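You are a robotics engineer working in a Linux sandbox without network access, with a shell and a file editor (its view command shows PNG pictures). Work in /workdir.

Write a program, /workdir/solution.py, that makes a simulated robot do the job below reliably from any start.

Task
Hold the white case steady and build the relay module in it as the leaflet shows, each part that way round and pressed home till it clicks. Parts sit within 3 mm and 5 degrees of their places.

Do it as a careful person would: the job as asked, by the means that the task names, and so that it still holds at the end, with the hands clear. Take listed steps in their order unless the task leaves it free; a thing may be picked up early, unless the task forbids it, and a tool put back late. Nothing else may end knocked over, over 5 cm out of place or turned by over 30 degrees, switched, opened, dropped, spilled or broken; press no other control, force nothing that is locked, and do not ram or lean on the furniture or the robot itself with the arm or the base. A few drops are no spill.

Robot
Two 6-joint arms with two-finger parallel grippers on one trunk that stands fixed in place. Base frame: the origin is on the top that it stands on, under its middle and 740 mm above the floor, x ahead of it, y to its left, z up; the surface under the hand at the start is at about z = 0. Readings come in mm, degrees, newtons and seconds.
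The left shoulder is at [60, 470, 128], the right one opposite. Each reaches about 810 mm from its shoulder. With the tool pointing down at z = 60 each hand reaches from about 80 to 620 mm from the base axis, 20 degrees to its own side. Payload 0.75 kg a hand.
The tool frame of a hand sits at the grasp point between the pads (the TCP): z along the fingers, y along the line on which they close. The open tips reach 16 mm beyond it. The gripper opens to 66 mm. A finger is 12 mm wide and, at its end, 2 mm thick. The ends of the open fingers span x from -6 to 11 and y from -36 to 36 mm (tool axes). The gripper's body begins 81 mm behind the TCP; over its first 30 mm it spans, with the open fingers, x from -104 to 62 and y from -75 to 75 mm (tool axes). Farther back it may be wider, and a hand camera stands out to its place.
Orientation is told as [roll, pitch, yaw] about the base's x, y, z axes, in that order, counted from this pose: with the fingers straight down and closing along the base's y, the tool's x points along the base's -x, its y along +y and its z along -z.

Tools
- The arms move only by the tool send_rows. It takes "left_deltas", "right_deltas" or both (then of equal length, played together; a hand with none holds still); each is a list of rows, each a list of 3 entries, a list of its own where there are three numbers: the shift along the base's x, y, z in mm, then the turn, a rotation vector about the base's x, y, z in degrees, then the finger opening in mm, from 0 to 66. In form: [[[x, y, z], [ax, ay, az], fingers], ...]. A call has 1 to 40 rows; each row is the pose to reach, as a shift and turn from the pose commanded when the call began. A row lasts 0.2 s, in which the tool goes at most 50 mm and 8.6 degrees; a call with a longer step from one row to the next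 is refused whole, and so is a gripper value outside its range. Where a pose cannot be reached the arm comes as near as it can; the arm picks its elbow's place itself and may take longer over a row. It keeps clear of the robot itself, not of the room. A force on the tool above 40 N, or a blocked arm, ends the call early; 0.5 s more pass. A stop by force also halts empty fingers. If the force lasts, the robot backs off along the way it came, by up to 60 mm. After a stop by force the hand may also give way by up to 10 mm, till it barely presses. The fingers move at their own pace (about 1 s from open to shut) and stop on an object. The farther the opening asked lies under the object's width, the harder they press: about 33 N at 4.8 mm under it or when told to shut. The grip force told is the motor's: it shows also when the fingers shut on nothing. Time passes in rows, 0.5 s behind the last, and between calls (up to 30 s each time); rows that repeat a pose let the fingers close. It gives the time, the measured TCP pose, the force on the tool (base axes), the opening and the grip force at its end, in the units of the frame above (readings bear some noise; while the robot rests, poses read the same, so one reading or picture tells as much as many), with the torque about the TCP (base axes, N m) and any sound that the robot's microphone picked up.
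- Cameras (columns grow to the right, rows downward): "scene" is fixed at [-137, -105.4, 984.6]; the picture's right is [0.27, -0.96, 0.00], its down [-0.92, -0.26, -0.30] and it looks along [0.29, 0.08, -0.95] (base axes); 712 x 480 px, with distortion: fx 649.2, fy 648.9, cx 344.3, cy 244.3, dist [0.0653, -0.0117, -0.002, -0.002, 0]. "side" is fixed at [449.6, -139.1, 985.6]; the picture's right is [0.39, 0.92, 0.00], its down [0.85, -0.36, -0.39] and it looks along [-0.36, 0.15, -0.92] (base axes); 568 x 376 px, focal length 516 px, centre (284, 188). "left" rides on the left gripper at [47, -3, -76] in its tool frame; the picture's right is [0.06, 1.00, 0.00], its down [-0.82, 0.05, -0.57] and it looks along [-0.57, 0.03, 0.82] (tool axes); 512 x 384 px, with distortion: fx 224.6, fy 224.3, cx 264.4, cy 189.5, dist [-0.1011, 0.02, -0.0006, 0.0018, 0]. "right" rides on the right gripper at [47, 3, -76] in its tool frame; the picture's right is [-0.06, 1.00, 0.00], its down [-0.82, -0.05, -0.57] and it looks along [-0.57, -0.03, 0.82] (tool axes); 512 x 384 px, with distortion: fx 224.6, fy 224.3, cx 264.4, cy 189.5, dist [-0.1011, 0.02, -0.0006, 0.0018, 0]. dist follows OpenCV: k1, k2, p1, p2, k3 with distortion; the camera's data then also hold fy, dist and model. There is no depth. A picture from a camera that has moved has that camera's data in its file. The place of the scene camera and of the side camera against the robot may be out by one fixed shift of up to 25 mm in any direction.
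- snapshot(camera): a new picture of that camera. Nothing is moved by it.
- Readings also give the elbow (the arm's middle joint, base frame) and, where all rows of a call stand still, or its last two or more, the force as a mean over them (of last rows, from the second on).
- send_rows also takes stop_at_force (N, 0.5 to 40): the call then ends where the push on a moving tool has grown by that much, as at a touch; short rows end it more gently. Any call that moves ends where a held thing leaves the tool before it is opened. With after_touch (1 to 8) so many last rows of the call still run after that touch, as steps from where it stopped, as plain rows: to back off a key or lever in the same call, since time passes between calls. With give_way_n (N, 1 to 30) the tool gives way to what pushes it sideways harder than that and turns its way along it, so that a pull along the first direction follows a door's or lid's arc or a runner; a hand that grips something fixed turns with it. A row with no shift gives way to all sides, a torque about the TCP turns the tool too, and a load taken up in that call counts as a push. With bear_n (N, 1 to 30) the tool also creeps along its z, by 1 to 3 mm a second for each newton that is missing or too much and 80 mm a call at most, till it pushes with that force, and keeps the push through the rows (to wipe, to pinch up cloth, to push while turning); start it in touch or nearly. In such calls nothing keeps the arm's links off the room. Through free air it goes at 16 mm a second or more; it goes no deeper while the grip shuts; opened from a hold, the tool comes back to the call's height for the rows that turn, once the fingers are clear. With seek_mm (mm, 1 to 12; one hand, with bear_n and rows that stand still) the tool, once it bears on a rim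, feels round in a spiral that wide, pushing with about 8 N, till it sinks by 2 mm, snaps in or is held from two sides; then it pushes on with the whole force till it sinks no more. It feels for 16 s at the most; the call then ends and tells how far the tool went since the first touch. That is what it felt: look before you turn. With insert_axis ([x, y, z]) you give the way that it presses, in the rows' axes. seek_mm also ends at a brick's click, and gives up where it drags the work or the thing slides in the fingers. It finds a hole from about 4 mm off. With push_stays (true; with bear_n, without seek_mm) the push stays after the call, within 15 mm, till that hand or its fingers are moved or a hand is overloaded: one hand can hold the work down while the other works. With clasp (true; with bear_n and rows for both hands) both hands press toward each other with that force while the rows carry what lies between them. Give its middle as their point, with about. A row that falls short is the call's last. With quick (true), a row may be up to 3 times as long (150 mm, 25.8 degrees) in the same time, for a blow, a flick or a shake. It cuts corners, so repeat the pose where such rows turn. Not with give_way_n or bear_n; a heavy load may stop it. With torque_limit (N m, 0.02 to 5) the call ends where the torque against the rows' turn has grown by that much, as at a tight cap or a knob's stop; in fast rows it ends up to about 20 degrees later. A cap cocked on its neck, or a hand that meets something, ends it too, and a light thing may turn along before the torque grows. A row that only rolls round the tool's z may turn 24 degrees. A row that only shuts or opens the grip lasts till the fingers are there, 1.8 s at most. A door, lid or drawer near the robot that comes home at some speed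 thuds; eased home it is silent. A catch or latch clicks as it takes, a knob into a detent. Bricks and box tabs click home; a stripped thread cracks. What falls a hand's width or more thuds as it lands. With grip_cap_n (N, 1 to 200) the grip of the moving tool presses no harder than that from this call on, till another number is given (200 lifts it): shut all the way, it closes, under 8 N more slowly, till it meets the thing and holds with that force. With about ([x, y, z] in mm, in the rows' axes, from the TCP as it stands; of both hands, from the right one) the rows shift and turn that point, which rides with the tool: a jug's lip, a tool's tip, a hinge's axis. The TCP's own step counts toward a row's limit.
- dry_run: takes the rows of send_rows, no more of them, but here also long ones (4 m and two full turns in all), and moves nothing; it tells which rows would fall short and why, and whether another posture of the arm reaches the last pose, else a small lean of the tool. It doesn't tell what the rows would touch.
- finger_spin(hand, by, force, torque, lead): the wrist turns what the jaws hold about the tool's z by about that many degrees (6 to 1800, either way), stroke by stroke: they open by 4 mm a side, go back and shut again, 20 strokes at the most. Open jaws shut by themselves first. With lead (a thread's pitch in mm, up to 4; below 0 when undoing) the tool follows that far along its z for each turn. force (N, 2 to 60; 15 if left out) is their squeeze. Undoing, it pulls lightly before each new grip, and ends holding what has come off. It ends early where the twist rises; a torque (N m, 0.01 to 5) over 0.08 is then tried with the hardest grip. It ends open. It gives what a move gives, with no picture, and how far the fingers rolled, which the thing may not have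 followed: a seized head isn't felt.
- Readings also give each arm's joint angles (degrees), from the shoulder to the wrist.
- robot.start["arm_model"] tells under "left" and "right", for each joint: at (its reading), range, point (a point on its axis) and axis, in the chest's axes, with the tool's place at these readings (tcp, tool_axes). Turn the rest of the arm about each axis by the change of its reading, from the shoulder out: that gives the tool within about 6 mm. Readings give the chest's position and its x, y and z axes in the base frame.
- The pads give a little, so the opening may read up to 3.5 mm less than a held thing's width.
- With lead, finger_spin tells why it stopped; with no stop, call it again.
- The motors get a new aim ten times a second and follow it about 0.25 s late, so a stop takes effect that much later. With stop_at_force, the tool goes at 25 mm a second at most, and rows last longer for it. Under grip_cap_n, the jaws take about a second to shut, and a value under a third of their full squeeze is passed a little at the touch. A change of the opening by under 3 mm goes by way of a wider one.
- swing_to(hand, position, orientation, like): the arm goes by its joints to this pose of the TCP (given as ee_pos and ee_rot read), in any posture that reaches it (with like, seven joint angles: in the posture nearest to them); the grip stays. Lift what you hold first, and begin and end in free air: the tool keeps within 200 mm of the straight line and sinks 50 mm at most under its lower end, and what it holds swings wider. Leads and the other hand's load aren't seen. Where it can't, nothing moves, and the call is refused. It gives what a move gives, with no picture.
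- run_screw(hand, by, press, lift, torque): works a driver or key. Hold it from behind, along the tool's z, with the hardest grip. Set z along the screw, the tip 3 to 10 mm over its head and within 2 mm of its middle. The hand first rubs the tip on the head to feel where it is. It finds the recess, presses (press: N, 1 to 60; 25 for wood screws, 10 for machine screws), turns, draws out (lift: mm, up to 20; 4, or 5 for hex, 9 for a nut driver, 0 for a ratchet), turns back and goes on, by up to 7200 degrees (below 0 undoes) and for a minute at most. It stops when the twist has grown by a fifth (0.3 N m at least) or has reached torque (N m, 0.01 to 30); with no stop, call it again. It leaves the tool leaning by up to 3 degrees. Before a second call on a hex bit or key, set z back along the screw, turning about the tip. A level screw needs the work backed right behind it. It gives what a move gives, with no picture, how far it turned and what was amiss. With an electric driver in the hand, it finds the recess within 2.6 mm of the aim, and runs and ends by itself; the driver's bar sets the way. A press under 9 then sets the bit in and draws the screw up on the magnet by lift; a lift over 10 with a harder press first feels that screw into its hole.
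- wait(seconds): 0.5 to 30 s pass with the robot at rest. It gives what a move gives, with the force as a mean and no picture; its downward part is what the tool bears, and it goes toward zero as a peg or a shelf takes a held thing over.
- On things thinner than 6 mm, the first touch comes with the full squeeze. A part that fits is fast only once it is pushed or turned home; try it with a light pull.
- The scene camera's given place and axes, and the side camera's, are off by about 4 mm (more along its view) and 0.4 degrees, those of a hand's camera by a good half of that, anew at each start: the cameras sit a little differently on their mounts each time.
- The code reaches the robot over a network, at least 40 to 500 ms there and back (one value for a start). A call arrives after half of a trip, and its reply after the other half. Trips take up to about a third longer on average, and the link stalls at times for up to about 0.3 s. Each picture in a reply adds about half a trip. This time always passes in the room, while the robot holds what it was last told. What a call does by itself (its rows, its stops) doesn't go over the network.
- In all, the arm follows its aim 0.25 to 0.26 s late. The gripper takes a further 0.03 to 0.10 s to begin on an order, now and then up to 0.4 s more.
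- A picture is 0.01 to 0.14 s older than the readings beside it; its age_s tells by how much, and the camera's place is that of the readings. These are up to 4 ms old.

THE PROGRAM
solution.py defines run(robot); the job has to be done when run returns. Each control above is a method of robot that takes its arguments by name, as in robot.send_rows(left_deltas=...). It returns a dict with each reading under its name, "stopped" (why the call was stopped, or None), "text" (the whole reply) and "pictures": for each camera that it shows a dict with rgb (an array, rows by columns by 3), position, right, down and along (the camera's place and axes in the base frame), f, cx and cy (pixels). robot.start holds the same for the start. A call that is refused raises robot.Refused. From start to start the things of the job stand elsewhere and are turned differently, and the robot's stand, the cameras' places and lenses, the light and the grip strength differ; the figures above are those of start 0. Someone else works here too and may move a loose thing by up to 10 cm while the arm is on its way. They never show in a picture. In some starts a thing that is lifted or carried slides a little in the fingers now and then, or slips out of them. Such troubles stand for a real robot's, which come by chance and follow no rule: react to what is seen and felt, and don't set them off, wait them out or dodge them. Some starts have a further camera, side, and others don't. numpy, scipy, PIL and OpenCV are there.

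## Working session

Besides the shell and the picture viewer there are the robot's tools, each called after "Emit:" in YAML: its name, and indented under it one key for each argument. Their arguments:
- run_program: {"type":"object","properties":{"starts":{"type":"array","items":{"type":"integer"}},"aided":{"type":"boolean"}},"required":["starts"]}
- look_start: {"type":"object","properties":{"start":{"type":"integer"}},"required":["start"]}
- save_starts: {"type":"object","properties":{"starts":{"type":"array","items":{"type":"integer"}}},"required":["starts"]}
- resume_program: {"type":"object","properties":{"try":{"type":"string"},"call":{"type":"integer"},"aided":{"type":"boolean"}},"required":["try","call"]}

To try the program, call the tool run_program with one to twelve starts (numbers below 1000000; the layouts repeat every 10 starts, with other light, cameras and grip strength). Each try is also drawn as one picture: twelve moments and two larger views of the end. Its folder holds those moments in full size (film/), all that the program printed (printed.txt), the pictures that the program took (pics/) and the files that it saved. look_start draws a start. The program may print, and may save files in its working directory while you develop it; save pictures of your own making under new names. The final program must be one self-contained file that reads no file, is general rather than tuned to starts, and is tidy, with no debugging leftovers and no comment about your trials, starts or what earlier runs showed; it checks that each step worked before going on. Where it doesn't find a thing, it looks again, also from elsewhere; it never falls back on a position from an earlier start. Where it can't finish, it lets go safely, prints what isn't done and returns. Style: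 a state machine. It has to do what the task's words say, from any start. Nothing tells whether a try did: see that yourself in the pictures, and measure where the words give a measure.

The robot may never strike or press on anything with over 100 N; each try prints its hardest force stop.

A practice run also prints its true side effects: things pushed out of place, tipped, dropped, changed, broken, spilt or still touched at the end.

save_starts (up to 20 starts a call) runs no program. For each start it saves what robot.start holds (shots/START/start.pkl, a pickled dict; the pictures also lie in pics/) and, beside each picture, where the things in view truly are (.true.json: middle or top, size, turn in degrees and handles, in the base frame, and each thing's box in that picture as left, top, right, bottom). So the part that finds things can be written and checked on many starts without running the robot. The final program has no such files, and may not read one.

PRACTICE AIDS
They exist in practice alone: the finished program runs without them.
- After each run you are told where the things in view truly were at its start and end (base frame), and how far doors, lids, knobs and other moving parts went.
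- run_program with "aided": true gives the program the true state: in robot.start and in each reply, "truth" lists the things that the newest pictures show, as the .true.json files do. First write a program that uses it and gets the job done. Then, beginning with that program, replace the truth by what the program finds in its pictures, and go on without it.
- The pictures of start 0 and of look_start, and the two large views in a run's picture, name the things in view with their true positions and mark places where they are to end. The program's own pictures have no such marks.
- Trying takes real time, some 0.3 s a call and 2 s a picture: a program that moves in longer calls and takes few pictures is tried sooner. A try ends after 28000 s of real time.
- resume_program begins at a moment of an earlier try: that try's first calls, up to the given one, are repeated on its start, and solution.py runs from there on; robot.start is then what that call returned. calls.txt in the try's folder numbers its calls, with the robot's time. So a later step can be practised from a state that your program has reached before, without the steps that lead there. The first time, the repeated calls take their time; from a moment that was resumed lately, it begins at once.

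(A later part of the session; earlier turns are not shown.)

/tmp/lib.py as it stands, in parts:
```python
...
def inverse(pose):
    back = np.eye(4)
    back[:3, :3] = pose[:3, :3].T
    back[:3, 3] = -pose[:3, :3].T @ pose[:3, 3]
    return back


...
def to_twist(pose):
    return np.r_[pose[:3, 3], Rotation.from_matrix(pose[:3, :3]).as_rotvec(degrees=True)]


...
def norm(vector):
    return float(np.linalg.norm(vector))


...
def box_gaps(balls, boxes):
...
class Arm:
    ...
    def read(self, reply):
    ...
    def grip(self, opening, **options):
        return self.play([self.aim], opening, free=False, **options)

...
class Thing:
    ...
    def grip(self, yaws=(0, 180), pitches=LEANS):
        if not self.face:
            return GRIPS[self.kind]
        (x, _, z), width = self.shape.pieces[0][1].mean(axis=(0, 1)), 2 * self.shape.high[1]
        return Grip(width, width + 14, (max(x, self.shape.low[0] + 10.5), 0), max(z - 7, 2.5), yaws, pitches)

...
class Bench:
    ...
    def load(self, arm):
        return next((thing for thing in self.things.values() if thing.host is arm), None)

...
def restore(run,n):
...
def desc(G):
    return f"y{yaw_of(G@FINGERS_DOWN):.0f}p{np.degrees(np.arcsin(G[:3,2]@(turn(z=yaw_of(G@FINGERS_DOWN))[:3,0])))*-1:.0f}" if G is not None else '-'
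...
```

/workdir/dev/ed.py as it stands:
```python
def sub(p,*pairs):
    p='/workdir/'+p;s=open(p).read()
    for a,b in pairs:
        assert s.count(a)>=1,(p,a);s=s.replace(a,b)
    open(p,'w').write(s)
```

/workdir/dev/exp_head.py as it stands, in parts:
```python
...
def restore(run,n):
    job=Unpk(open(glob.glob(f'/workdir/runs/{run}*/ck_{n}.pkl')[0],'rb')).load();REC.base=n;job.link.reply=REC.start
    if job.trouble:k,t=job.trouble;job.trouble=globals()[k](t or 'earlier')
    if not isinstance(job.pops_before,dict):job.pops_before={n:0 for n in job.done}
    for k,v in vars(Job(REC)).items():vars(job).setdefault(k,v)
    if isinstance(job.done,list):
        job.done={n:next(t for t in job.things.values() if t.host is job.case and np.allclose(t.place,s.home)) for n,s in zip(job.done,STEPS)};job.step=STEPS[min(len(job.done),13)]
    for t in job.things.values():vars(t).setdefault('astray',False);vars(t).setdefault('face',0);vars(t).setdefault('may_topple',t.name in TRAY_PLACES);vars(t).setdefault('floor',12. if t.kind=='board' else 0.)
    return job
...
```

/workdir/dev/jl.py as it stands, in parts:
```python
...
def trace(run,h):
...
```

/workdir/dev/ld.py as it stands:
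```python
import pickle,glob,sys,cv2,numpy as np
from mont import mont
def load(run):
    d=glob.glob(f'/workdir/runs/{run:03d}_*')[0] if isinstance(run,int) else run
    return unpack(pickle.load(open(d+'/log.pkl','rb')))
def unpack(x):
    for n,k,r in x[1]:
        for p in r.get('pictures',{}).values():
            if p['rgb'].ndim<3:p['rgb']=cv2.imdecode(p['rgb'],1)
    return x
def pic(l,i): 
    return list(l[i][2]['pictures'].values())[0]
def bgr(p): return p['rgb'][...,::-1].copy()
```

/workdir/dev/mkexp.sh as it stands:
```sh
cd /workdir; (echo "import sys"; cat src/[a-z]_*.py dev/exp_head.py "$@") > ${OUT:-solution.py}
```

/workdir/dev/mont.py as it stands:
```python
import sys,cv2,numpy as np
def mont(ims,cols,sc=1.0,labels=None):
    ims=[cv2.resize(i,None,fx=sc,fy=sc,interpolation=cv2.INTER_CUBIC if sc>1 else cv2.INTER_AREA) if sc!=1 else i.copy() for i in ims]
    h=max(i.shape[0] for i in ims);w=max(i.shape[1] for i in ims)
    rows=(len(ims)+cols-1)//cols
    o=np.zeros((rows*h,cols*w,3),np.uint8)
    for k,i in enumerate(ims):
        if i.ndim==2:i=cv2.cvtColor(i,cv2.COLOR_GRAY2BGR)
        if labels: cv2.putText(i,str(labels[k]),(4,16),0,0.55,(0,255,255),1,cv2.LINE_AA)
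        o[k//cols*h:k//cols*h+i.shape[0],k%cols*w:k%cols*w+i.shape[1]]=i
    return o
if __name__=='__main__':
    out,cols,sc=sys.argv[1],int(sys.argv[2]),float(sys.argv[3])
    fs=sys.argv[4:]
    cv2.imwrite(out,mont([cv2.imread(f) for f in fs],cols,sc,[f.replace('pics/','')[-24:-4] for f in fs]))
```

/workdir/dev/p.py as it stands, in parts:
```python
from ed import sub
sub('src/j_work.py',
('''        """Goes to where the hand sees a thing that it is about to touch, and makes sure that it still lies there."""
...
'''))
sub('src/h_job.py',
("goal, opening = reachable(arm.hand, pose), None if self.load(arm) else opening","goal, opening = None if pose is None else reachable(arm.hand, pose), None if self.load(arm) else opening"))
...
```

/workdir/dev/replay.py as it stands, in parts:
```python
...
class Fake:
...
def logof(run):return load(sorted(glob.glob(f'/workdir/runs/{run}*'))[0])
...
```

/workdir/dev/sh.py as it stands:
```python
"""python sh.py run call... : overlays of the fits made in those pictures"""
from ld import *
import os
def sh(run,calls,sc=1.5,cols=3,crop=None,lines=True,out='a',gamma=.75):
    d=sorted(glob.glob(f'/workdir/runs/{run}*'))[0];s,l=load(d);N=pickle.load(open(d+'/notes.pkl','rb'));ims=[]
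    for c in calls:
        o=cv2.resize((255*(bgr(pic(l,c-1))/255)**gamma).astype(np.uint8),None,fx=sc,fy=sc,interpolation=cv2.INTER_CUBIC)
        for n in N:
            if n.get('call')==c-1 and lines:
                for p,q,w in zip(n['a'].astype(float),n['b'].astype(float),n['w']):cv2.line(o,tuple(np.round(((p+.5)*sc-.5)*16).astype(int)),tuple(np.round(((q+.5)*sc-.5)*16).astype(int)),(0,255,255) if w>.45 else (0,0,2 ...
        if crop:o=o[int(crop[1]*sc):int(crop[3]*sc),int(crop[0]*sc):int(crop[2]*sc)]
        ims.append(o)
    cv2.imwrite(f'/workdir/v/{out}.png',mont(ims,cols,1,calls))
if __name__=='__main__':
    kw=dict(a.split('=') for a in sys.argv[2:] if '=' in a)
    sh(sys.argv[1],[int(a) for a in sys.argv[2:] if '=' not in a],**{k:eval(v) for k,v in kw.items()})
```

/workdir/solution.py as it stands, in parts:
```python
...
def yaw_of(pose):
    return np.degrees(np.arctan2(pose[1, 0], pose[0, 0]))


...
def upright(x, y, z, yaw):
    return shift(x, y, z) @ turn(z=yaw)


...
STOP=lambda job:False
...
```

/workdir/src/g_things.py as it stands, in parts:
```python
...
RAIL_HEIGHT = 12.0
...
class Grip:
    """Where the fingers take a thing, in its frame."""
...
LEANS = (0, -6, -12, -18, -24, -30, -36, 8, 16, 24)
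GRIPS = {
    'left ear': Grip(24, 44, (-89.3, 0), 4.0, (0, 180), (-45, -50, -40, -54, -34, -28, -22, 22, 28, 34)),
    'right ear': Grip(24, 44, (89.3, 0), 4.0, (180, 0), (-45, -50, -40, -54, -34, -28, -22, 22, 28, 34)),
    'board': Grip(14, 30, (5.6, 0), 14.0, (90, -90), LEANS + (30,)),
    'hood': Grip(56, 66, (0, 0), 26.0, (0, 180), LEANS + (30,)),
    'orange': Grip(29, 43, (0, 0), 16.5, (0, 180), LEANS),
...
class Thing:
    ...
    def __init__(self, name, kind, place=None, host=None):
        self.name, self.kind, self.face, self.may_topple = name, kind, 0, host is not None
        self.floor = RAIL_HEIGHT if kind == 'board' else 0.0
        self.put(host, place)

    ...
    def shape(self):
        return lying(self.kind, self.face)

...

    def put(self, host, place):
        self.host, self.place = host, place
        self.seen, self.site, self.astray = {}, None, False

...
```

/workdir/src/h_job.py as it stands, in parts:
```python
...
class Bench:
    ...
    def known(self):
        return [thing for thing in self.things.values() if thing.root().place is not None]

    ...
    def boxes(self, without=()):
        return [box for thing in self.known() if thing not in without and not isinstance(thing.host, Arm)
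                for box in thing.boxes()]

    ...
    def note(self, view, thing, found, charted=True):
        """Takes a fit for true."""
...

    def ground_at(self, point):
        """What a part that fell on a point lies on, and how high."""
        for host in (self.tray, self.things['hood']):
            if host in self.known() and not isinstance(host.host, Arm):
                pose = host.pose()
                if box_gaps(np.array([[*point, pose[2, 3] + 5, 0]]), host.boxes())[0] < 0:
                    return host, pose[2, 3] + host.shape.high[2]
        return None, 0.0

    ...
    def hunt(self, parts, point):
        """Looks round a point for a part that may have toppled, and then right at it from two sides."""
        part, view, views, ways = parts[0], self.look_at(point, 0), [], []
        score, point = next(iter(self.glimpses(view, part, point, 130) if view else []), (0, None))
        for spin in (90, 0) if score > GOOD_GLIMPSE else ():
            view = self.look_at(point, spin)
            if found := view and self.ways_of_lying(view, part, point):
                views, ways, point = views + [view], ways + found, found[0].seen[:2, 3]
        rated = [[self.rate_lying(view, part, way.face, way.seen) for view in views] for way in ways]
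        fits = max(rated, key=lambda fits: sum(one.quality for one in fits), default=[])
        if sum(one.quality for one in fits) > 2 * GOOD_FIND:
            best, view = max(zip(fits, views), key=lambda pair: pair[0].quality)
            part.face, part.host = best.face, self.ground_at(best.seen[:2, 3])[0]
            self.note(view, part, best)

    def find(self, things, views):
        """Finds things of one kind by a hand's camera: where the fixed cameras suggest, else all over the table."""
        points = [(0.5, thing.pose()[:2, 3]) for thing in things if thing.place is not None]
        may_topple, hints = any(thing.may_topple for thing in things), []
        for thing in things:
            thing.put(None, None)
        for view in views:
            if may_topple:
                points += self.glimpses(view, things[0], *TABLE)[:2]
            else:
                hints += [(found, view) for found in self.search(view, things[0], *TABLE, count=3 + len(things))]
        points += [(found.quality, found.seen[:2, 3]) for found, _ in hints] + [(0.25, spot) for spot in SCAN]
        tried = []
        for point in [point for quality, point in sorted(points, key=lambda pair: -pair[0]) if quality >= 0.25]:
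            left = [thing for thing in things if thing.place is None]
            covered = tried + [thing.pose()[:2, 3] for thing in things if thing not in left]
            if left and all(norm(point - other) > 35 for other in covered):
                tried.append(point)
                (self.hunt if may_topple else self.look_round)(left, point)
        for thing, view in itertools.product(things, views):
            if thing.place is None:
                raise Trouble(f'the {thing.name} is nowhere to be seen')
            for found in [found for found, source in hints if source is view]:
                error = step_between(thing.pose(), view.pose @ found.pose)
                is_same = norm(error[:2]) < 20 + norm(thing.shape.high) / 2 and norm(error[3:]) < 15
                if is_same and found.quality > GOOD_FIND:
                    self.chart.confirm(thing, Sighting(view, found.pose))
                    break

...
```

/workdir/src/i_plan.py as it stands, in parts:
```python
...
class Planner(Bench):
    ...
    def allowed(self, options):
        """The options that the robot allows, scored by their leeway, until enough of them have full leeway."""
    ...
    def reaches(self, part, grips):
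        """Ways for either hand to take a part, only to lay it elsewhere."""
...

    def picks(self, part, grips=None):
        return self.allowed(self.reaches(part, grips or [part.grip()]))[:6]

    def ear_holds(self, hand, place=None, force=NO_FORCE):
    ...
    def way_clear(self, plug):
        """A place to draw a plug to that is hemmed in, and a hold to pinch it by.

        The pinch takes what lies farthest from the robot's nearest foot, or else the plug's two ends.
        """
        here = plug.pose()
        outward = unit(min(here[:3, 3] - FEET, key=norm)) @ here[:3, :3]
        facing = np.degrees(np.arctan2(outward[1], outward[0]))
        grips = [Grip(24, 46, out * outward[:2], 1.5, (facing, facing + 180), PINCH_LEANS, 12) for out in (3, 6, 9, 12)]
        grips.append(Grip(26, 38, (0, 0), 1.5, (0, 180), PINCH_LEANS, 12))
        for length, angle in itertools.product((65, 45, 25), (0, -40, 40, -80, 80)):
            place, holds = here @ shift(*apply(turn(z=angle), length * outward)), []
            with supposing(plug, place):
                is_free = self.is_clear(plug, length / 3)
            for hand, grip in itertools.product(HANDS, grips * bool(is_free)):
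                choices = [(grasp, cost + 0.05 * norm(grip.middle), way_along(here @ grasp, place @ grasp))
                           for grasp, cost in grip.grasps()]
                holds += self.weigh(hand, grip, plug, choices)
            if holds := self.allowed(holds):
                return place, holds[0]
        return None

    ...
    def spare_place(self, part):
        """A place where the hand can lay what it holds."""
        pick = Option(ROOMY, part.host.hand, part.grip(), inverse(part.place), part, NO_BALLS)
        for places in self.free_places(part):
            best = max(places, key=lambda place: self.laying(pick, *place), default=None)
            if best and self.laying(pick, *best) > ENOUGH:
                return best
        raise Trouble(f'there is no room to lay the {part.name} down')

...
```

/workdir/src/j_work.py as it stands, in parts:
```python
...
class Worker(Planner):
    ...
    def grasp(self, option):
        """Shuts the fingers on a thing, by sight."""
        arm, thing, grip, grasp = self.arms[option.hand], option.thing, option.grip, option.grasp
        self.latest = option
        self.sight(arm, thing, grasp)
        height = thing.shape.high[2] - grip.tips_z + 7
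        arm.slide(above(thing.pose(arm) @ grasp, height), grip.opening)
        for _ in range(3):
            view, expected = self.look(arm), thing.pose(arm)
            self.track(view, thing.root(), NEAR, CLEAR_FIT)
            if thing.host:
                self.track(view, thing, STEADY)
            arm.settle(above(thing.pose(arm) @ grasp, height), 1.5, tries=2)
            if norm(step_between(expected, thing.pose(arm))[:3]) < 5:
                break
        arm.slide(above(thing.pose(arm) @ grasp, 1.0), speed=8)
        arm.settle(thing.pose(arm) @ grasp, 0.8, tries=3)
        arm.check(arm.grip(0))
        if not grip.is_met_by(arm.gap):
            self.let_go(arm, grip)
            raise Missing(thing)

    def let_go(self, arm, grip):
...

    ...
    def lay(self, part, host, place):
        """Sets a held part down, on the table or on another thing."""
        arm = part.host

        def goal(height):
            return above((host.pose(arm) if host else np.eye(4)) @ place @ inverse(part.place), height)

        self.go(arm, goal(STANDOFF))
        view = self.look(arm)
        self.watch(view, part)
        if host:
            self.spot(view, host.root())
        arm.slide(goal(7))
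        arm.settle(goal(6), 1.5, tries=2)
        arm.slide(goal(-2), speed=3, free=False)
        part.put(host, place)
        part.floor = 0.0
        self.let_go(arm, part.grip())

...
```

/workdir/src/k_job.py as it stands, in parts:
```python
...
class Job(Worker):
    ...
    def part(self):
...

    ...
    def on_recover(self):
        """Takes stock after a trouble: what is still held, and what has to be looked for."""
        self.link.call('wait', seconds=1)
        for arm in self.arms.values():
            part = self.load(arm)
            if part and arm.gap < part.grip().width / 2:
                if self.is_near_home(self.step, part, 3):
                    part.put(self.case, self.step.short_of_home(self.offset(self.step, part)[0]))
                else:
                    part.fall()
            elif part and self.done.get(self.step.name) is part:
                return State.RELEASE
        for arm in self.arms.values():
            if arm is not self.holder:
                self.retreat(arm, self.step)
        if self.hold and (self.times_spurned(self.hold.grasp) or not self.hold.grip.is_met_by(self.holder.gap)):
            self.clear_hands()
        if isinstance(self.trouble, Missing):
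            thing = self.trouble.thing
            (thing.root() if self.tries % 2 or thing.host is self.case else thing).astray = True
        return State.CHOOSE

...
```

View /workdir/v/a.png

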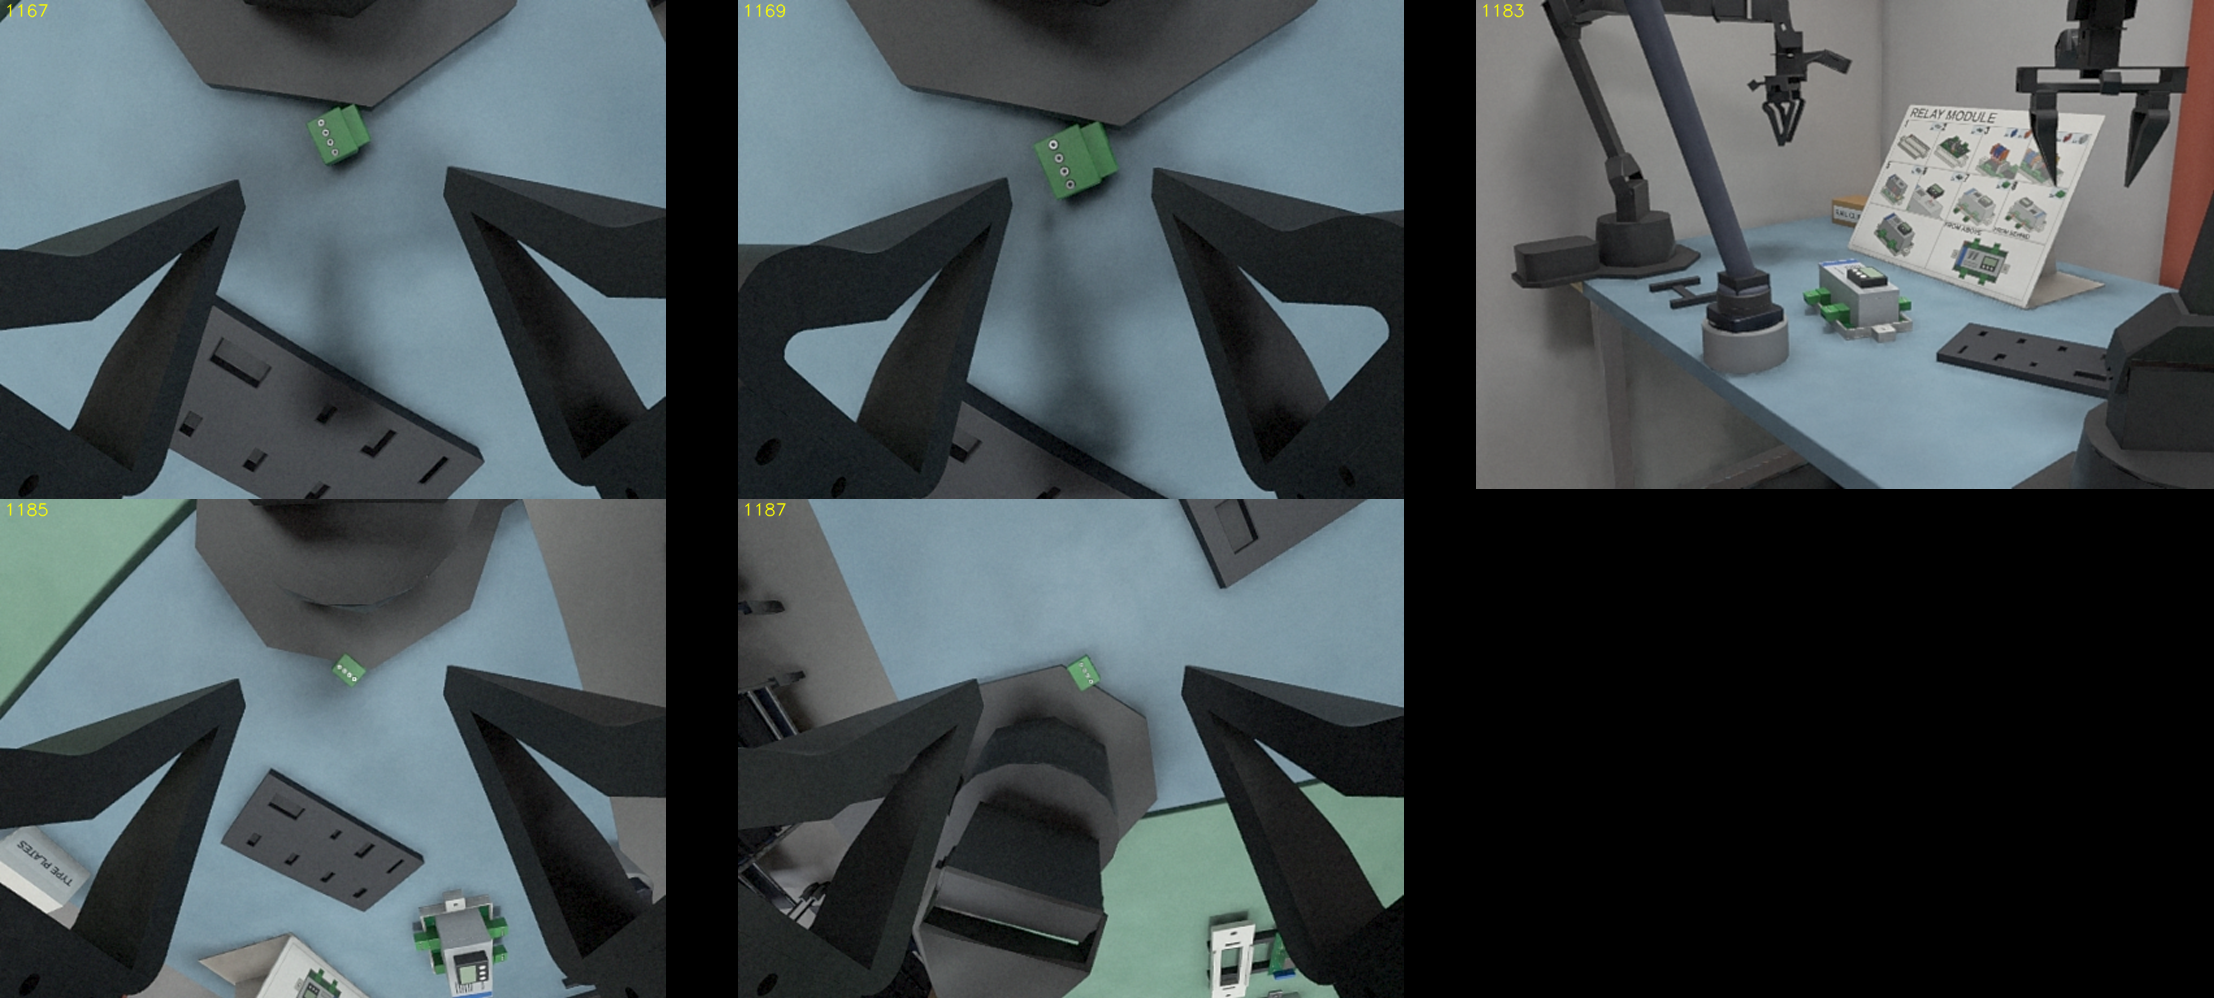

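```bash
cd /workdir/dev; cat > q.py <<'E'
from replay import *
import replay,re
for run in sorted(glob.glob('/workdir/runs/04[3-9]_*')+glob.glob('/workdir/runs/051_*')):
    if not os.path.exists(run+'/trace.txt') or not os.path.exists(run+'/log.pkl'):continue
    cks=re.findall(r'CK (\d+) \((\d+)\) MAKE_ROOM (.*plug)',open(run+'/trace.txt').read())
    if not cks:continue
    s,l=load(run);replay.REC=Fake(s)
    for n,m,name in cks:
        try:job=restore(os.path.basename(run),int(n))
        except Exception as e:print(run,n,'err',str(e)[:50]);continue
        place,hold=job.target
        if hold.thing.kind!='plug':continue
        m=int(m);shut=[r[hold.hand+'_opening'] for c,k,r in l[m:m+25] if c=='send_rows' and k.get(hold.hand+'_deltas',[[0,0,1]])[-1][2]==0]
        print(os.path.basename(run),n,hold.hand,to_twist(hold.thing.place)[[0,1,5]],desc(hold.grasp),np.round(hold.grip.middle,1),hold.grip.opening,f'{hold.score:.1f}',shut[:6])
E
timeout 500 python q.py
```

```text
043_start60 570 right [ -32.3 -343.9  119. ] y0p24 [0 0] 38 15.0 [24.8, 24.8, 24.8, 24.8, 24.8, 24.8]
043_start63 660 right [ 123.6 -370.9   82.5] y-25p24 [ 5.4 -2.6] 46 10.2 [25.6, 25.6, 25.6, 25.6, 25.6, 25.6]
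043_start64 556 right [ -19.7  -91.4 -110.3] y180p-36 [0 0] 38 15.5 [24.8, 24.8, 24.8, 24.8, 24.8, 24.8]
046_start70 641 right [ -33.4 -344.5  122.8] y0p24 [0 0] 38 15.0 [24.8, 24.8, 24.8, 24.8, 24.8, 24.8]
046_start74 554 right [ -18.9  -90.3 -112. ] y180p-36 [0 0] 38 15.5 [24.8, 24.8, 24.8, 24.8, 24.8, 24.8]
046_start77 627 right [ 65.7 -47.9 -83.7] y180p-24 [0 0] 38 8.0 []
047_start80 687 right [ -33.8 -341.6  114.8] y0p24 [0 0] 38 15.0 [24.5, 24.8, 24.8, 24.8, 24.8, 24.8]
047_start80 754 right [ -25.8 -374.5  120.8] y0p32 [0 0] 38 14.6 [24.8, 24.8, 24.8, 24.8, 24.8, 24.8]
047_start83 711 right [ 123.4 -369.8   80.1] y-22p24 [ 5.5 -2.3] 46 10.2 [24.8, 24.8, 24.8, 24.8, 24.8, 24.8]
047_start84 667 right [ -19.  -90. -116.] y180p-36 [0 0] 38 15.5 [25.0, 25.0, 25.0, 25.0, 25.0, 25.0]
047_start87 528 right [ 65.1 -47.4 -84.2] y180p-24 [0 0] 38 8.0 []
047_start87 593 right [ 65.1 -47.4 -83.1] y0p24 [0 0] 38 4.8 []
047_start87 637 right [ 65.4 -47.7 -82.8] y0p32 [0 0] 38 2.0 []
047_start87 704 right [ 65.3 -47.7 -82.7] y0p24 [0 0] 38 4.6 []
047_start87 799 right [ 65.2 -47.8 -82.6] y180p-24 [0 0] 38 3.2 []
047_start87 919 right [ 65.1 -47.9 -82.4] y0p24 [0 0] 38 2.0 []
049_start87 763 right [ 64.7 -47.7 -83.8] y-133p-24 [2.  2.2] 46 1.7 [30.5, 30.5, 30.5, 30.5, 30.5, 30.5]
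051_start73 1165 right [ 124.4 -369.1   75.9] y-18p24 [11.4 -3.8] 46 5.4 [0.0, 0.0]
```

```bash
cd /workdir; python - <<'E'
import sys;sys.path.insert(0,'dev')
from ed import sub
sub('src/i_plan.py',("for out in (3, 6, 9, 12)]","for out in (3, 6, 9)]"),("cost + 0.05 * norm(grip.middle), way","cost + (1 - cost) * (norm(grip.middle) / 10) ** 2, way"),
("""        return self.allowed(self.reaches(part, grips or [part.grip()]))[:6]
""","""        picks = self.allowed(self.reaches(part, grips or [part.grip()]))
        if not picks and not grips and part.may_topple and (part.face or part.kind != 'plug'):
            picks = self.allowed(self.reaches(part, [part.cross_grip()]))
        return picks[:6]
"""),("part.host.hand, part.grip(), inverse","part.host.hand, part.held_by, inverse"))
sub('src/g_things.py',("""    def put(self, host, place):
""","""    def cross_grip(self):
        width = 2 * self.shape.high[0]
        return Grip(width, width + 12, (0, 0), self.grip().tips_z, (90, -90), LEANS)

    def put(self, host, place):
"""),("""        self.floor = RAIL_HEIGHT if kind == 'board' else 0.0
""","""        self.floor, self.held_by = RAIL_HEIGHT if kind == 'board' else 0.0, None
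"""))
sub('src/j_work.py',("        self.latest = option\n","        self.latest, thing.held_by = option, grip\n"),("self.let_go(arm, part.grip())","self.let_go(arm, part.held_by)"))
sub('src/k_job.py',("part.grip().width / 2","part.held_by.width / 2"))
sub('src/h_job.py',("""        for host in (self.tray, self.things['hood']):
            if host in self.known() and not isinstance(host.host, Arm):
                pose = host.pose()
                if box_gaps(np.array([[*point, pose[2, 3] + 5, 0]]), host.boxes())[0] < 0:
                    return host, pose[2, 3] + host.shape.high[2]
""","""        for base in (self.tray, self.things['hood'], self.case):
            if base in self.known() and not isinstance(base.host, Arm):
                level = base.pose()[2, 3]
                if box_gaps(np.array([[*point, level + 7, 0]]), base.boxes())[0] < 0:
                    return self.things['board'] if base is self.case else base, level + base.shape.high[2]
"""),("""            if thing.place is None:
                raise Trouble""","""            if thing.place is None:
                thing.may_topple |= thing.kind == 'plug'
                raise Trouble"""))
sub('dev/exp_head.py',("vars(t).setdefault('astray',False);","vars(t).setdefault('astray',False);vars(t).setdefault('held_by',GRIPS.get(t.kind));"))
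E
grep -n "CK.*FIND" runs/051_start72/trace.txt runs/051_start78/trace.txt; cat dev/e29.py; sed -n 1,106p src/g_world.py
```

```text
runs/051_start72/trace.txt:2:CK 6 (6) FIND board 5s
runs/051_start72/trace.txt:280:CK 154 (154) FIND blue relay 2 395s
runs/051_start72/trace.txt:355:CK 168 (168) FIND blue relay 2 441s
runs/051_start72/trace.txt:384:CK 190 (190) FIND blue relay 2 469s
runs/051_start72/trace.txt:412:CK 209 (209) FIND blue relay 2 496s
runs/051_start78/trace.txt:2:CK 6 (6) FIND board 5s
runs/051_start78/trace.txt:294:CK 182 (182) FIND blue relay 2 438s
runs/051_start78/trace.txt:431:CK 270 (270) FIND converter 635s
runs/051_start78/trace.txt:513:CK 292 (292) FIND converter 698s
runs/051_start78/trace.txt:653:CK 385 (385) FIND radio 895s
def main(r):
    job=restore('047_start87',471)
    job.run();print(job.link.clicks,job.link.pops)
# ----------------------------------------------------------------------------
# The chart: things stand upright on the table and stay put, so their sightings
# tell both where they are and how far the joints and the fixed cameras are off.
# ----------------------------------------------------------------------------

JOINT_DOUBT = [1.5, 1.0, 1.0, 1.5, 2.2, 2.5]
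CAMERA_DOUBT = [4, 4, 4, 0.4, 0.4, 0.4]
SOURCES = ('left', 'right', 'scene', 'side')
DOUBTS = np.r_[JOINT_DOUBT, JOINT_DOUBT, CAMERA_DOUBT, CAMERA_DOUBT, 14, 14, 14]


class Sighting:
    """The pose of a thing in one view."""

    def __init__(self, view, in_camera):
        self.eye, self.in_camera = view.eye, in_camera
        self.rates = np.stack([step_between(self.pose(), self.eye.pose(0.1 * nudge) @ in_camera) / 0.1
                               for nudge in np.eye(len(self.eye.unknowns))], axis=1)

    def pose(self):
        return self.eye.pose() @ self.in_camera


class Eye:
    """Where a camera was when it took a picture, by the chart as it stands."""

    def __init__(self, chart, source, given, arm=None):
        self.chart, self.source, self.given, self.arm = chart, source, given, arm
        self.reading = arm.reading if arm else None
        first = 6 * SOURCES.index(source)
        self.unknowns = list(range(first, first + 6)) + ([] if arm else [24, 25, 26])

    def pose(self, nudge=0.0):
        errors = self.chart.errors[self.unknowns] + nudge
        if self.arm:
            return tcp_at(self.source, self.reading + errors) @ self.arm.mount
        return shift(*errors[6:]) @ self.given @ from_twist(errors[:6])


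@dataclass
class Site:
    """One stay of a thing on the table."""
    pose: np.ndarray
    size: float
    sightings: list


class Chart:
    def __init__(self, arms):
        self.arms, self.errors, self.sites = arms, np.zeros(len(DOUBTS)), []

    def confirm(self, thing, sighting):
        """Takes in a sighting that agrees with a thing's site, instead of older ones from much the same posture."""
        eye, site, cost = sighting.eye, thing.site, self.improve()
        errors, poses, older = self.errors.copy(), [other.pose.copy() for other in self.sites], site.sightings
        site.sightings = [sighting] + older
        self.improve()
        agrees = self.improve() < cost + 30
        if agrees:
            site.sightings = [sighting] + [old for old in older if old.eye.source != eye.source
                                           or (eye.arm and np.abs(old.eye.reading - eye.reading).max() > 15)]
        else:
            self.errors, site.sightings = errors, older
            for other, pose in zip(self.sites, poses):
                other.pose[:] = pose
        self.improve()
        return agrees

    def add(self, thing, sighting):
        """Takes in any sighting; where it does not agree, the thing gets a new site."""
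        if thing.site is None or not self.confirm(thing, sighting):
            pose = sighting.pose()
            thing.put(None, upright(*pose[:2, 3], thing.floor, yaw_of(pose)))
            thing.site = Site(thing.place, norm(thing.shape.high - thing.shape.low), [sighting])
            self.sites.append(thing.site)
            self.improve()

    def equations(self, site, sighting):
        """A sighting's misfit, and its change with the errors and with the site, all in units of doubt."""
        eye, seen = sighting.eye, sighting.pose()
        ray = seen[:3, 3] - eye.pose()[:3, 3]
        smallness = norm(ray) / site.size
        along = np.outer(unit(ray), unit(ray))
        weight = np.diag([0, 0, 0, 1 / (0.8 + smallness), 1 / (0.8 + smallness), 1 / (0.8 + 0.2 * smallness)])
        weight[:3, :3] = (np.eye(3) - along) / 2.5 + along / (2.5 + 0.005 * smallness * norm(ray))
        return weight @ step_between(site.pose, seen), weight @ sighting.rates, -weight[:, [0, 1, 5]]

    def improve(self):
        """One step of least squares; gives the misfit that is left."""
        count = len(DOUBTS) + 3 * len(self.sites)
        rows, sides = [np.eye(len(DOUBTS), count) / DOUBTS[:, None]], [-self.errors / DOUBTS]
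        for k, site in enumerate(self.sites):
            for sighting in site.sightings:
                misfit, by_errors, by_site = self.equations(site, sighting)
                rows.append(np.zeros((6, count)))
                rows[-1][:, sighting.eye.unknowns] = by_errors
                rows[-1][:, len(DOUBTS) + 3 * k:len(DOUBTS) + 3 * k + 3] = by_site
                sides.append(-misfit)
        rows, sides = np.concatenate(rows), np.concatenate(sides)
        change = np.linalg.lstsq(rows, sides, rcond=None)[0]
        self.errors += change[:len(DOUBTS)]
        for site, (x, y, yaw) in zip(self.sites, change[len(DOUBTS):].reshape(-1, 3)):
            site.pose[:] = stepped(site.pose, np.array([x, y, 0, 0, 0, yaw]))
        for k, hand in enumerate(HANDS):
            self.arms[hand].offsets = self.errors[6 * k:6 * k + 6].copy()
        return norm(rows @ change - sides) ** 2
```

```bash
cd /workdir; cat > dev/resume.py <<'E'
def resumed(r,*options):
    for run,n in options:
        if len(options)==1:return restore(run,n)
        s,l=pickle.load(open(glob.glob(f'/workdir/runs/{run}*/log.pkl')[0],'rb'))
        last=[x[2] for x in l[:n] if 'left_ee_pos' in x[2]][-1]
        if norm(np.subtract(last['right_ee_pos'],r.start['right_ee_pos']))+norm(np.subtract(last['left_ee_pos'],r.start['left_ee_pos']))<2:return restore(run,n)
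E
cat > dev/e32.py <<'E'
def main(r):
    global STOP
    job=resumed(r,('051_start72',154),('051_start78',385));n=len(job.done);STOP=lambda j:len(j.done)>n
    job.run();print(job.link.clicks,job.link.pops)
E
sh dev/mkexp.sh dev/e31.py dev/resume.py dev/e32.py; python -c "import ast;ast.parse(open('solution.py').read())"; sed -n 152,156p runs/051_start72/calls.txt | cut -c1-100
```

```text
152 337.0 s send_rows
153 339.1 s send_rows
154 347.5 s send_rows
155 347.9 s snapshot
156 348.6 s snapshot
```

Emit:
resume_program:
  try: "051_start72"
  call: 154

```text
start 72: the program ran to its end; ended at 488 s after 65 calls; force stops 0; side effects: rm case is still touched; picture: runs/052_start72/film.png
truly, at the start (base frame, mm): white module case middle [181.0, 22.0, 7.0], turned -56.0 degrees; green relay board middle [48.0, 278.0, 28.0], turned -118.0 degrees; orange relay middle [315.0, -244.0, 21.0], turned -125.0 degrees; blue relay middle [261.0, -323.0, 21.0], turned -125.0 degrees; blue relay middle [288.0, -283.0, 21.0], turned -125.0 degrees; orange relay middle [233.0, -362.0, 21.0], turned -125.0 degrees; silver converter module middle [243.0, -243.0, 20.0], turned -125.0 degrees; red radio module middle [268.0, -206.0, 22.0], turned -125.0 degrees; yellow fuse middle [222.0, -274.0, 19.0], turned -125.0 degrees; grey module hood middle [224.0, 274.0, 24.0], turned -69.0 degrees; black display middle [187.0, -323.0, 15.0], turned -125.0 degrees; green terminal plug middle [102.0, -156.0, 7.0], turned -121.0 degrees; green terminal plug middle [33.0, -155.0, 7.0], turned -121.0 degrees; green terminal plug middle [66.0, -216.0, 7.0], turned 101.0 degrees; green terminal plug middle [56.0, -278.0, 7.0], turned 55.0 degrees; leaflet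 middle [465.0, 107.0, 133.0], turned -106.0 degrees
truly, at the end (base frame, mm): white module case middle [188.0, 23.0, 7.0], turned -56.0 degrees; green relay board middle [188.0, 23.0, 24.0], turned -56.0 degrees; orange relay middle [152.0, 75.0, 29.0], turned -56.0 degrees; blue relay middle [171.0, 46.0, 29.0], turned 124.0 degrees; blue relay middle [162.0, 61.0, 28.0], turned -56.0 degrees; silver converter module middle [242.0, -242.0, 20.0], turned -125.0 degrees; red radio module middle [268.0, -207.0, 22.0], turned -125.0 degrees; yellow fuse middle [220.0, -273.0, 19.0], turned -125.0 degrees; grey module hood middle [224.0, 274.0, 24.0], turned -69.0 degrees; black display middle [186.0, -322.0, 15.0], turned -125.0 degrees; green terminal plug middle [102.0, -156.0, 7.0], turned -121.0 degrees; green terminal plug middle [33.0, -155.0, 7.0], turned -121.0 degrees; green terminal plug middle [66.0, -216.0, 7.0], turned 101.0 degrees; green terminal plug middle [56.0, -278.0, 7.0], turned 55.0 degrees; plate rest middle [48.0, 278.0, 6.0], turned -118.0 degrees; leaflet middle [465.0, 107.0, 133.0], turned -106.0 degrees
hunt 8 blue relay 2 [ 281.2 -252. ] (0, 'tray', array([ 272.1, -254.5,   29.3])) []
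Not done: orange relay 2, converter, fuse, radio, hood, display, front left plug, front right plug, back right plug, back left plug
4 0
real 118s cpu 16s
```

Emit:
resume_program:
  try: "051_start78"
  call: 385

```text
start 78: the program ran to its end; ended at 898 s after 46 calls; force stops 0; side effects: none; picture: runs/053_start78/film.png
truly, at the start (base frame, mm): white module case middle [174.0, -5.0, 7.0], turned -90.0 degrees; green relay board middle [61.0, 297.0, 28.0], turned -71.0 degrees; orange relay middle [262.0, -177.0, 21.0], turned -87.0 degrees; blue relay middle [268.0, -272.0, 21.0], turned -87.0 degrees; blue relay middle [265.0, -224.0, 21.0], turned -87.0 degrees; orange relay middle [271.0, -320.0, 21.0], turned -87.0 degrees; silver converter module middle [204.0, -220.0, 20.0], turned -87.0 degrees; red radio module middle [202.0, -176.0, 22.0], turned -87.0 degrees; yellow fuse middle [207.0, -258.0, 19.0], turned -87.0 degrees; grey module hood middle [193.0, 270.0, 24.0], turned -103.0 degrees; black display middle [210.0, -318.0, 15.0], turned -87.0 degrees; green terminal plug middle [-9.0, -127.0, 7.0], turned -65.0 degrees; green terminal plug middle [79.0, -178.0, 7.0], turned -126.0 degrees; green terminal plug middle [18.0, -224.0, 7.0], turned 79.0 degrees; green terminal plug middle [4.0, -292.0, 7.0], turned 78.0 degrees; leaflet middle [486.0, 7.0, 133.0], turned -79.0 degrees
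truly, at the end (base frame, mm): white module case middle [182.0, -7.0, 7.0], turned -92.0 degrees; green relay board middle [182.0, -7.0, 24.0], turned -92.0 degrees; orange relay middle [183.0, 56.0, 28.0], turned -92.0 degrees; blue relay middle [183.0, 22.0, 28.0], turned -93.0 degrees; blue relay middle [183.0, 39.0, 28.0], turned -91.0 degrees; orange relay middle [182.0, 5.0, 28.0], turned -92.0 degrees; silver converter module middle [181.0, -34.0, 28.0], turned -92.0 degrees; red radio module middle [194.0, -100.0, 20.0], turned 178.0 degrees; yellow fuse middle [180.0, -70.0, 26.0], turned -91.0 degrees; grey module hood middle [193.0, 270.0, 24.0], turned -103.0 degrees; black display middle [209.0, -320.0, 15.0], turned -87.0 degrees; green terminal plug middle [-9.0, -127.0, 7.0], turned -65.0 degrees; green terminal plug middle [79.0, -178.0, 7.0], turned -126.0 degrees; green terminal plug middle [18.0, -224.0, 7.0], turned 79.0 degrees; green terminal plug middle [4.0, -292.0, 7.0], turned 78.0 degrees; parts holder middle [238.0, -252.0, 6.0], turned -87.0 degrees
hunt 8 radio [ 186. -104.] (1, None, array([183.6, -97.5,   5.9])) []
STAND_UP: there is no room to stand the radio up
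STAND_UP: there is no room to stand the radio up
STAND_UP: there is no room to stand the radio up
STAND_UP: there is no room to stand the radio up
STAND_UP: there is no room to stand the radio up
STAND_UP: there is no room to stand the radio up
STAND_UP: there is no room to stand the radio up
STAND_UP: there is no room to stand the radio up
STAND_UP: there is no room to stand the radio up
STAND_UP: there is no room to stand the radio up
Not done: radio, hood, display, front left plug, front right plug, back right plug, back left plug
7 0
real 48s cpu 16s
```

```bash
cd /workdir; python - <<'E'
import sys;sys.path.insert(0,'dev')
from ed import sub
sub('src/h_job.py',("""    def ground_at(self, point):
        \"\"\"What a part that fell on a point lies on, and how high.\"\"\"
""","""    def ground_at(self, point, overhang=0.0):
        \"\"\"What a part that fell on a point lies on, and how high.\"\"\"
"""),("base.boxes())[0] < 0:","base.boxes())[0] < overhang:"),("self.ground_at(best.seen[:2, 3])[0]","self.ground_at(best.seen[:2, 3], best.seen[2, 3])[0]"))
E
sh dev/mkexp.sh dev/e31.py dev/resume.py dev/e32.py; python -c "import ast;ast.parse(open('solution.py').read())"; grep -n "def box_gaps" -A14 src/e_kin.py;cd dev; timeout 100 python sh.py 053_start78 6 8 sc=2 cols=2 lines=False
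```

```text
151:def box_gaps(balls, boxes):
152-    centres, gaps = balls[..., :3].reshape(-1, 3).T.copy(), np.inf
153-    for pose, low, high in boxes:
154-        local = pose[:3, :3].T @ (centres - apply(pose, (low + high) / 2)[:, None])
155-        beyond = np.abs(local) - (high - low)[:, None] / 2
156-        gaps = np.minimum(gaps, np.sqrt((np.maximum(beyond, 0) ** 2).sum(axis=0)) + np.minimum(beyond.max(axis=0), 0))
157-    return (gaps - balls[..., 3].ravel()).reshape(balls.shape[:-1])
158-
159-
160-class Room:
161-    """What one arm, with what it holds, has to keep clear of."""
162-
163-    def __init__(self, hand, tool_balls, boxes, balls=NO_BALLS, load_balls=NO_BALLS):
164-        self.hand, self.tool_balls, self.loaded = hand, np.r_[tool_balls, load_balls], len(load_balls)
165-        self.boxes, self.balls = BASE_PLATES + boxes, np.r_[POST_BALLS, BASE_BALLS, balls]
```

Emit:
resume_program:
  try: "051_start78"
  call: 385

```text
start 78: the program ran to its end; ended at 897 s after 46 calls; force stops 0; side effects: none; picture: runs/054_start78/film.png
truly, at the start (base frame, mm): white module case middle [174.0, -5.0, 7.0], turned -90.0 degrees; green relay board middle [61.0, 297.0, 28.0], turned -71.0 degrees; orange relay middle [262.0, -177.0, 21.0], turned -87.0 degrees; blue relay middle [268.0, -272.0, 21.0], turned -87.0 degrees; blue relay middle [265.0, -224.0, 21.0], turned -87.0 degrees; orange relay middle [271.0, -320.0, 21.0], turned -87.0 degrees; silver converter module middle [204.0, -220.0, 20.0], turned -87.0 degrees; red radio module middle [202.0, -176.0, 22.0], turned -87.0 degrees; yellow fuse middle [207.0, -258.0, 19.0], turned -87.0 degrees; grey module hood middle [193.0, 270.0, 24.0], turned -103.0 degrees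; black display middle [210.0, -318.0, 15.0], turned -87.0 degrees; green terminal plug middle [-9.0, -127.0, 7.0], turned -65.0 degrees; green terminal plug middle [79.0, -178.0, 7.0], turned -126.0 degrees; green terminal plug middle [18.0, -224.0, 7.0], turned 79.0 degrees; green terminal plug middle [4.0, -292.0, 7.0], turned 78.0 degrees; leaflet middle [486.0, 7.0, 133.0], turned -79.0 degrees
truly, at the end (base frame, mm): white module case middle [182.0, -7.0, 7.0], turned -92.0 degrees; green relay board middle [182.0, -7.0, 24.0], turned -92.0 degrees; orange relay middle [183.0, 56.0, 28.0], turned -92.0 degrees; blue relay middle [183.0, 22.0, 28.0], turned -93.0 degrees; blue relay middle [183.0, 39.0, 28.0], turned -91.0 degrees; orange relay middle [182.0, 5.0, 28.0], turned -92.0 degrees; silver converter module middle [181.0, -34.0, 28.0], turned -92.0 degrees; red radio module middle [194.0, -100.0, 20.0], turned 178.0 degrees; yellow fuse middle [180.0, -70.0, 26.0], turned -91.0 degrees; grey module hood middle [193.0, 270.0, 24.0], turned -103.0 degrees; black display middle [209.0, -320.0, 15.0], turned -87.0 degrees; green terminal plug middle [-9.0, -127.0, 7.0], turned -65.0 degrees; green terminal plug middle [79.0, -178.0, 7.0], turned -126.0 degrees; green terminal plug middle [18.0, -224.0, 7.0], turned 79.0 degrees; green terminal plug middle [4.0, -292.0, 7.0], turned 78.0 degrees; parts holder middle [238.0, -252.0, 6.0], turned -87.0 degrees
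hunt 8 radio [ 186. -104.] (1, 'board', array([182.5, -96.5,  15.7])) []
STAND_UP: there is no room to stand the radio up
STAND_UP: there is no room to stand the radio up
STAND_UP: there is no room to stand the radio up
STAND_UP: there is no room to stand the radio up
STAND_UP: there is no room to stand the radio up
STAND_UP: there is no room to stand the radio up
STAND_UP: there is no room to stand the radio up
STAND_UP: there is no room to stand the radio up
STAND_UP: there is no room to stand the radio up
STAND_UP: there is no room to stand the radio up
Not done: radio, hood, display, front left plug, front right plug, back right plug, back left plug
7 0
real 51s cpu 14s
```

```bash
cd /workdir/dev; timeout 100 python sh.py 054_start78 6 8 sc=2 cols=2; grep "rate 8 " ../runs/054_start78/trace.txt | tail -12; cat > q.py <<'E'
from replay import *
import replay
s,l=logof('054_start78');replay.REC=Fake(s);job=restore('054_start78',393);part=job.things['radio']
print(to_twist(inverse(job.case.pose())@part.pose()),job.case.pose()[:3,3],part.grip())
for g in(part.grip(),part.cross_grip()):print([(o.hand,round(o.score,1),desc(o.grasp)) for o in job.reaches(part,[g])][:5])
E
timeout 100 python q.py
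```

```text
   rate 8 right radio q 0.40 sup 0.63 at [184. -98.   6.] 8 tilt 1.4
   rate 8 right radio q 0.52 sup 0.64 at [188. -97.   1.] 8 tilt 1.0
   rate 8 right radio q 0.82 sup 0.92 at [186. -97.  10.] -89 tilt 2.3
   rate 8 right radio q 0.71 sup 0.82 at [186. -98.   9.] -90 tilt 1.8
   rate 8 right radio q 0.82 sup 0.92 at [185. -97.   9.] -89 tilt 2.5
   rate 8 right radio q 0.68 sup 0.82 at [186. -97.   7.] -91 tilt 1.9
   rate 8 right radio q 0.45 sup 0.66 at [185. -97.   5.] 1 tilt 1.4
   rate 8 right radio q 0.53 sup 0.64 at [188. -97.  -0.] 2 tilt 0.7
   rate 8 right radio q 0.48 sup 0.67 at [185. -97.   5.] 1 tilt 1.5
   rate 8 right radio q 0.54 sup 0.65 at [188. -97.   0.] 2 tilt 0.7
   rate 8 right radio q 0.61 sup 0.71 at [ 185. -104.    7.] 91 tilt 1.6
   rate 8 right radio q 0.51 sup 0.63 at [ 187. -103.    4.] 90 tilt 1.2
[90.4 15.4  9.8 -2.4  1.3  2.9] [169.1  -5.7   0. ] Grip(width=np.float64(31.6), opening=np.float64(45.6), middle=(np.float64(3.2249999999999983), 0), tips_z=2.5, yaws=(0, 180), pitches=(0, -6, -12, -18, -24, -30, -36, 8, 16, 24), slack=3.5)Traceback (most recent call last):
  File "/workdir/dev/q.py", line 5, in <module>
    for g in(part.grip(),part.cross_grip()):print([(o.hand,round(o.score,1),desc(o.grasp)) for o in job.reaches(part,[g])][:5])
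                         ^^^^^^^^^^^^^^^
AttributeError: 'Thing' object has no attribute 'cross_grip'
```

```bash
cd /workdir; OUT=/tmp/lib.py sh dev/mkexp.sh; cd dev; timeout 100 python q.py
```

```text
[90.4 15.4  9.8 -2.4  1.3  2.9] [169.1  -5.7   0. ] Grip(width=np.float64(31.6), opening=np.float64(45.6), middle=(np.float64(3.2249999999999983), 0), tips_z=2.5, yaws=(0, 180), pitches=(0, -6, -12, -18, -24, -30, -36, 8, 16, 24), slack=3.5)
[]
[]
```

View /workdir/v/a.png

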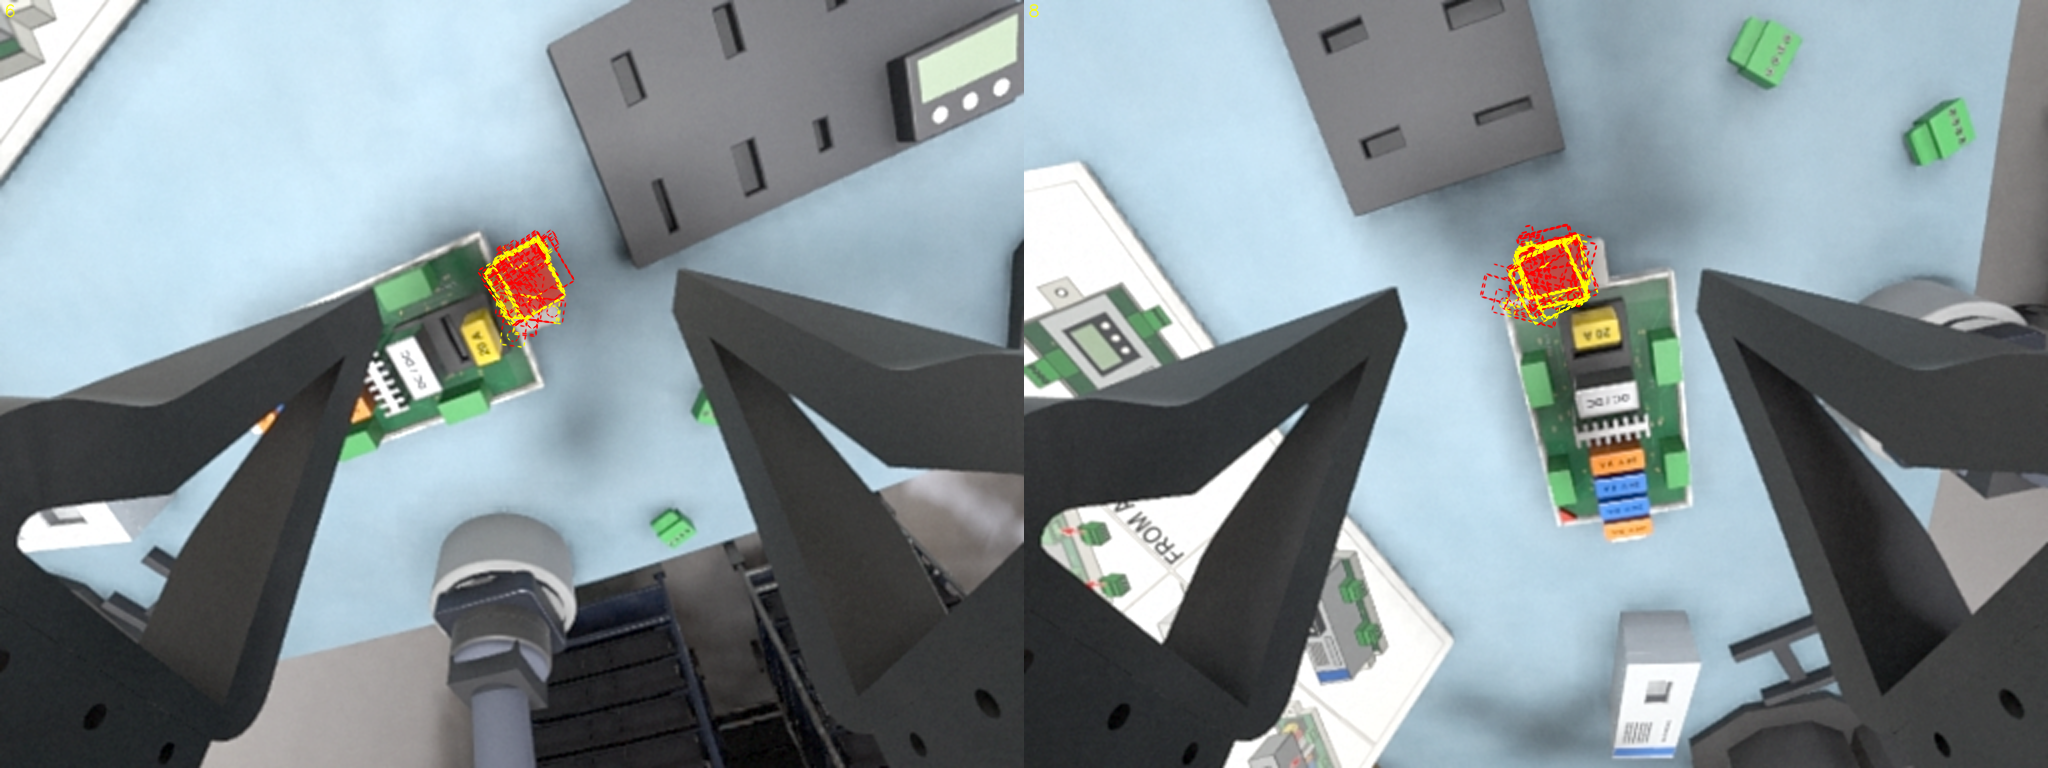

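```bash
cd /workdir; python - <<'E'
import sys;sys.path.insert(0,'dev')
from ed import sub
sub('src/h_job.py',("""            part.face, part.host = best.face, self.ground_at(best.seen[:2, 3], best.seen[2, 3])[0]
            self.note(view, part, best)
""","""            part.face, (part.host, height) = best.face, self.ground_at(best.seen[:2, 3], best.seen[2, 3])
            self.note(view, part, best)
            if part.host:
                part.place = inverse(part.host.pose()) @ upright(*part.pose()[:2, 3], height, yaw_of(part.pose()))
"""))
E
sh dev/mkexp.sh dev/e31.py dev/resume.py dev/e32.py; python -c "import ast;ast.parse(open('solution.py').read())"
```

```text
(no output)
```

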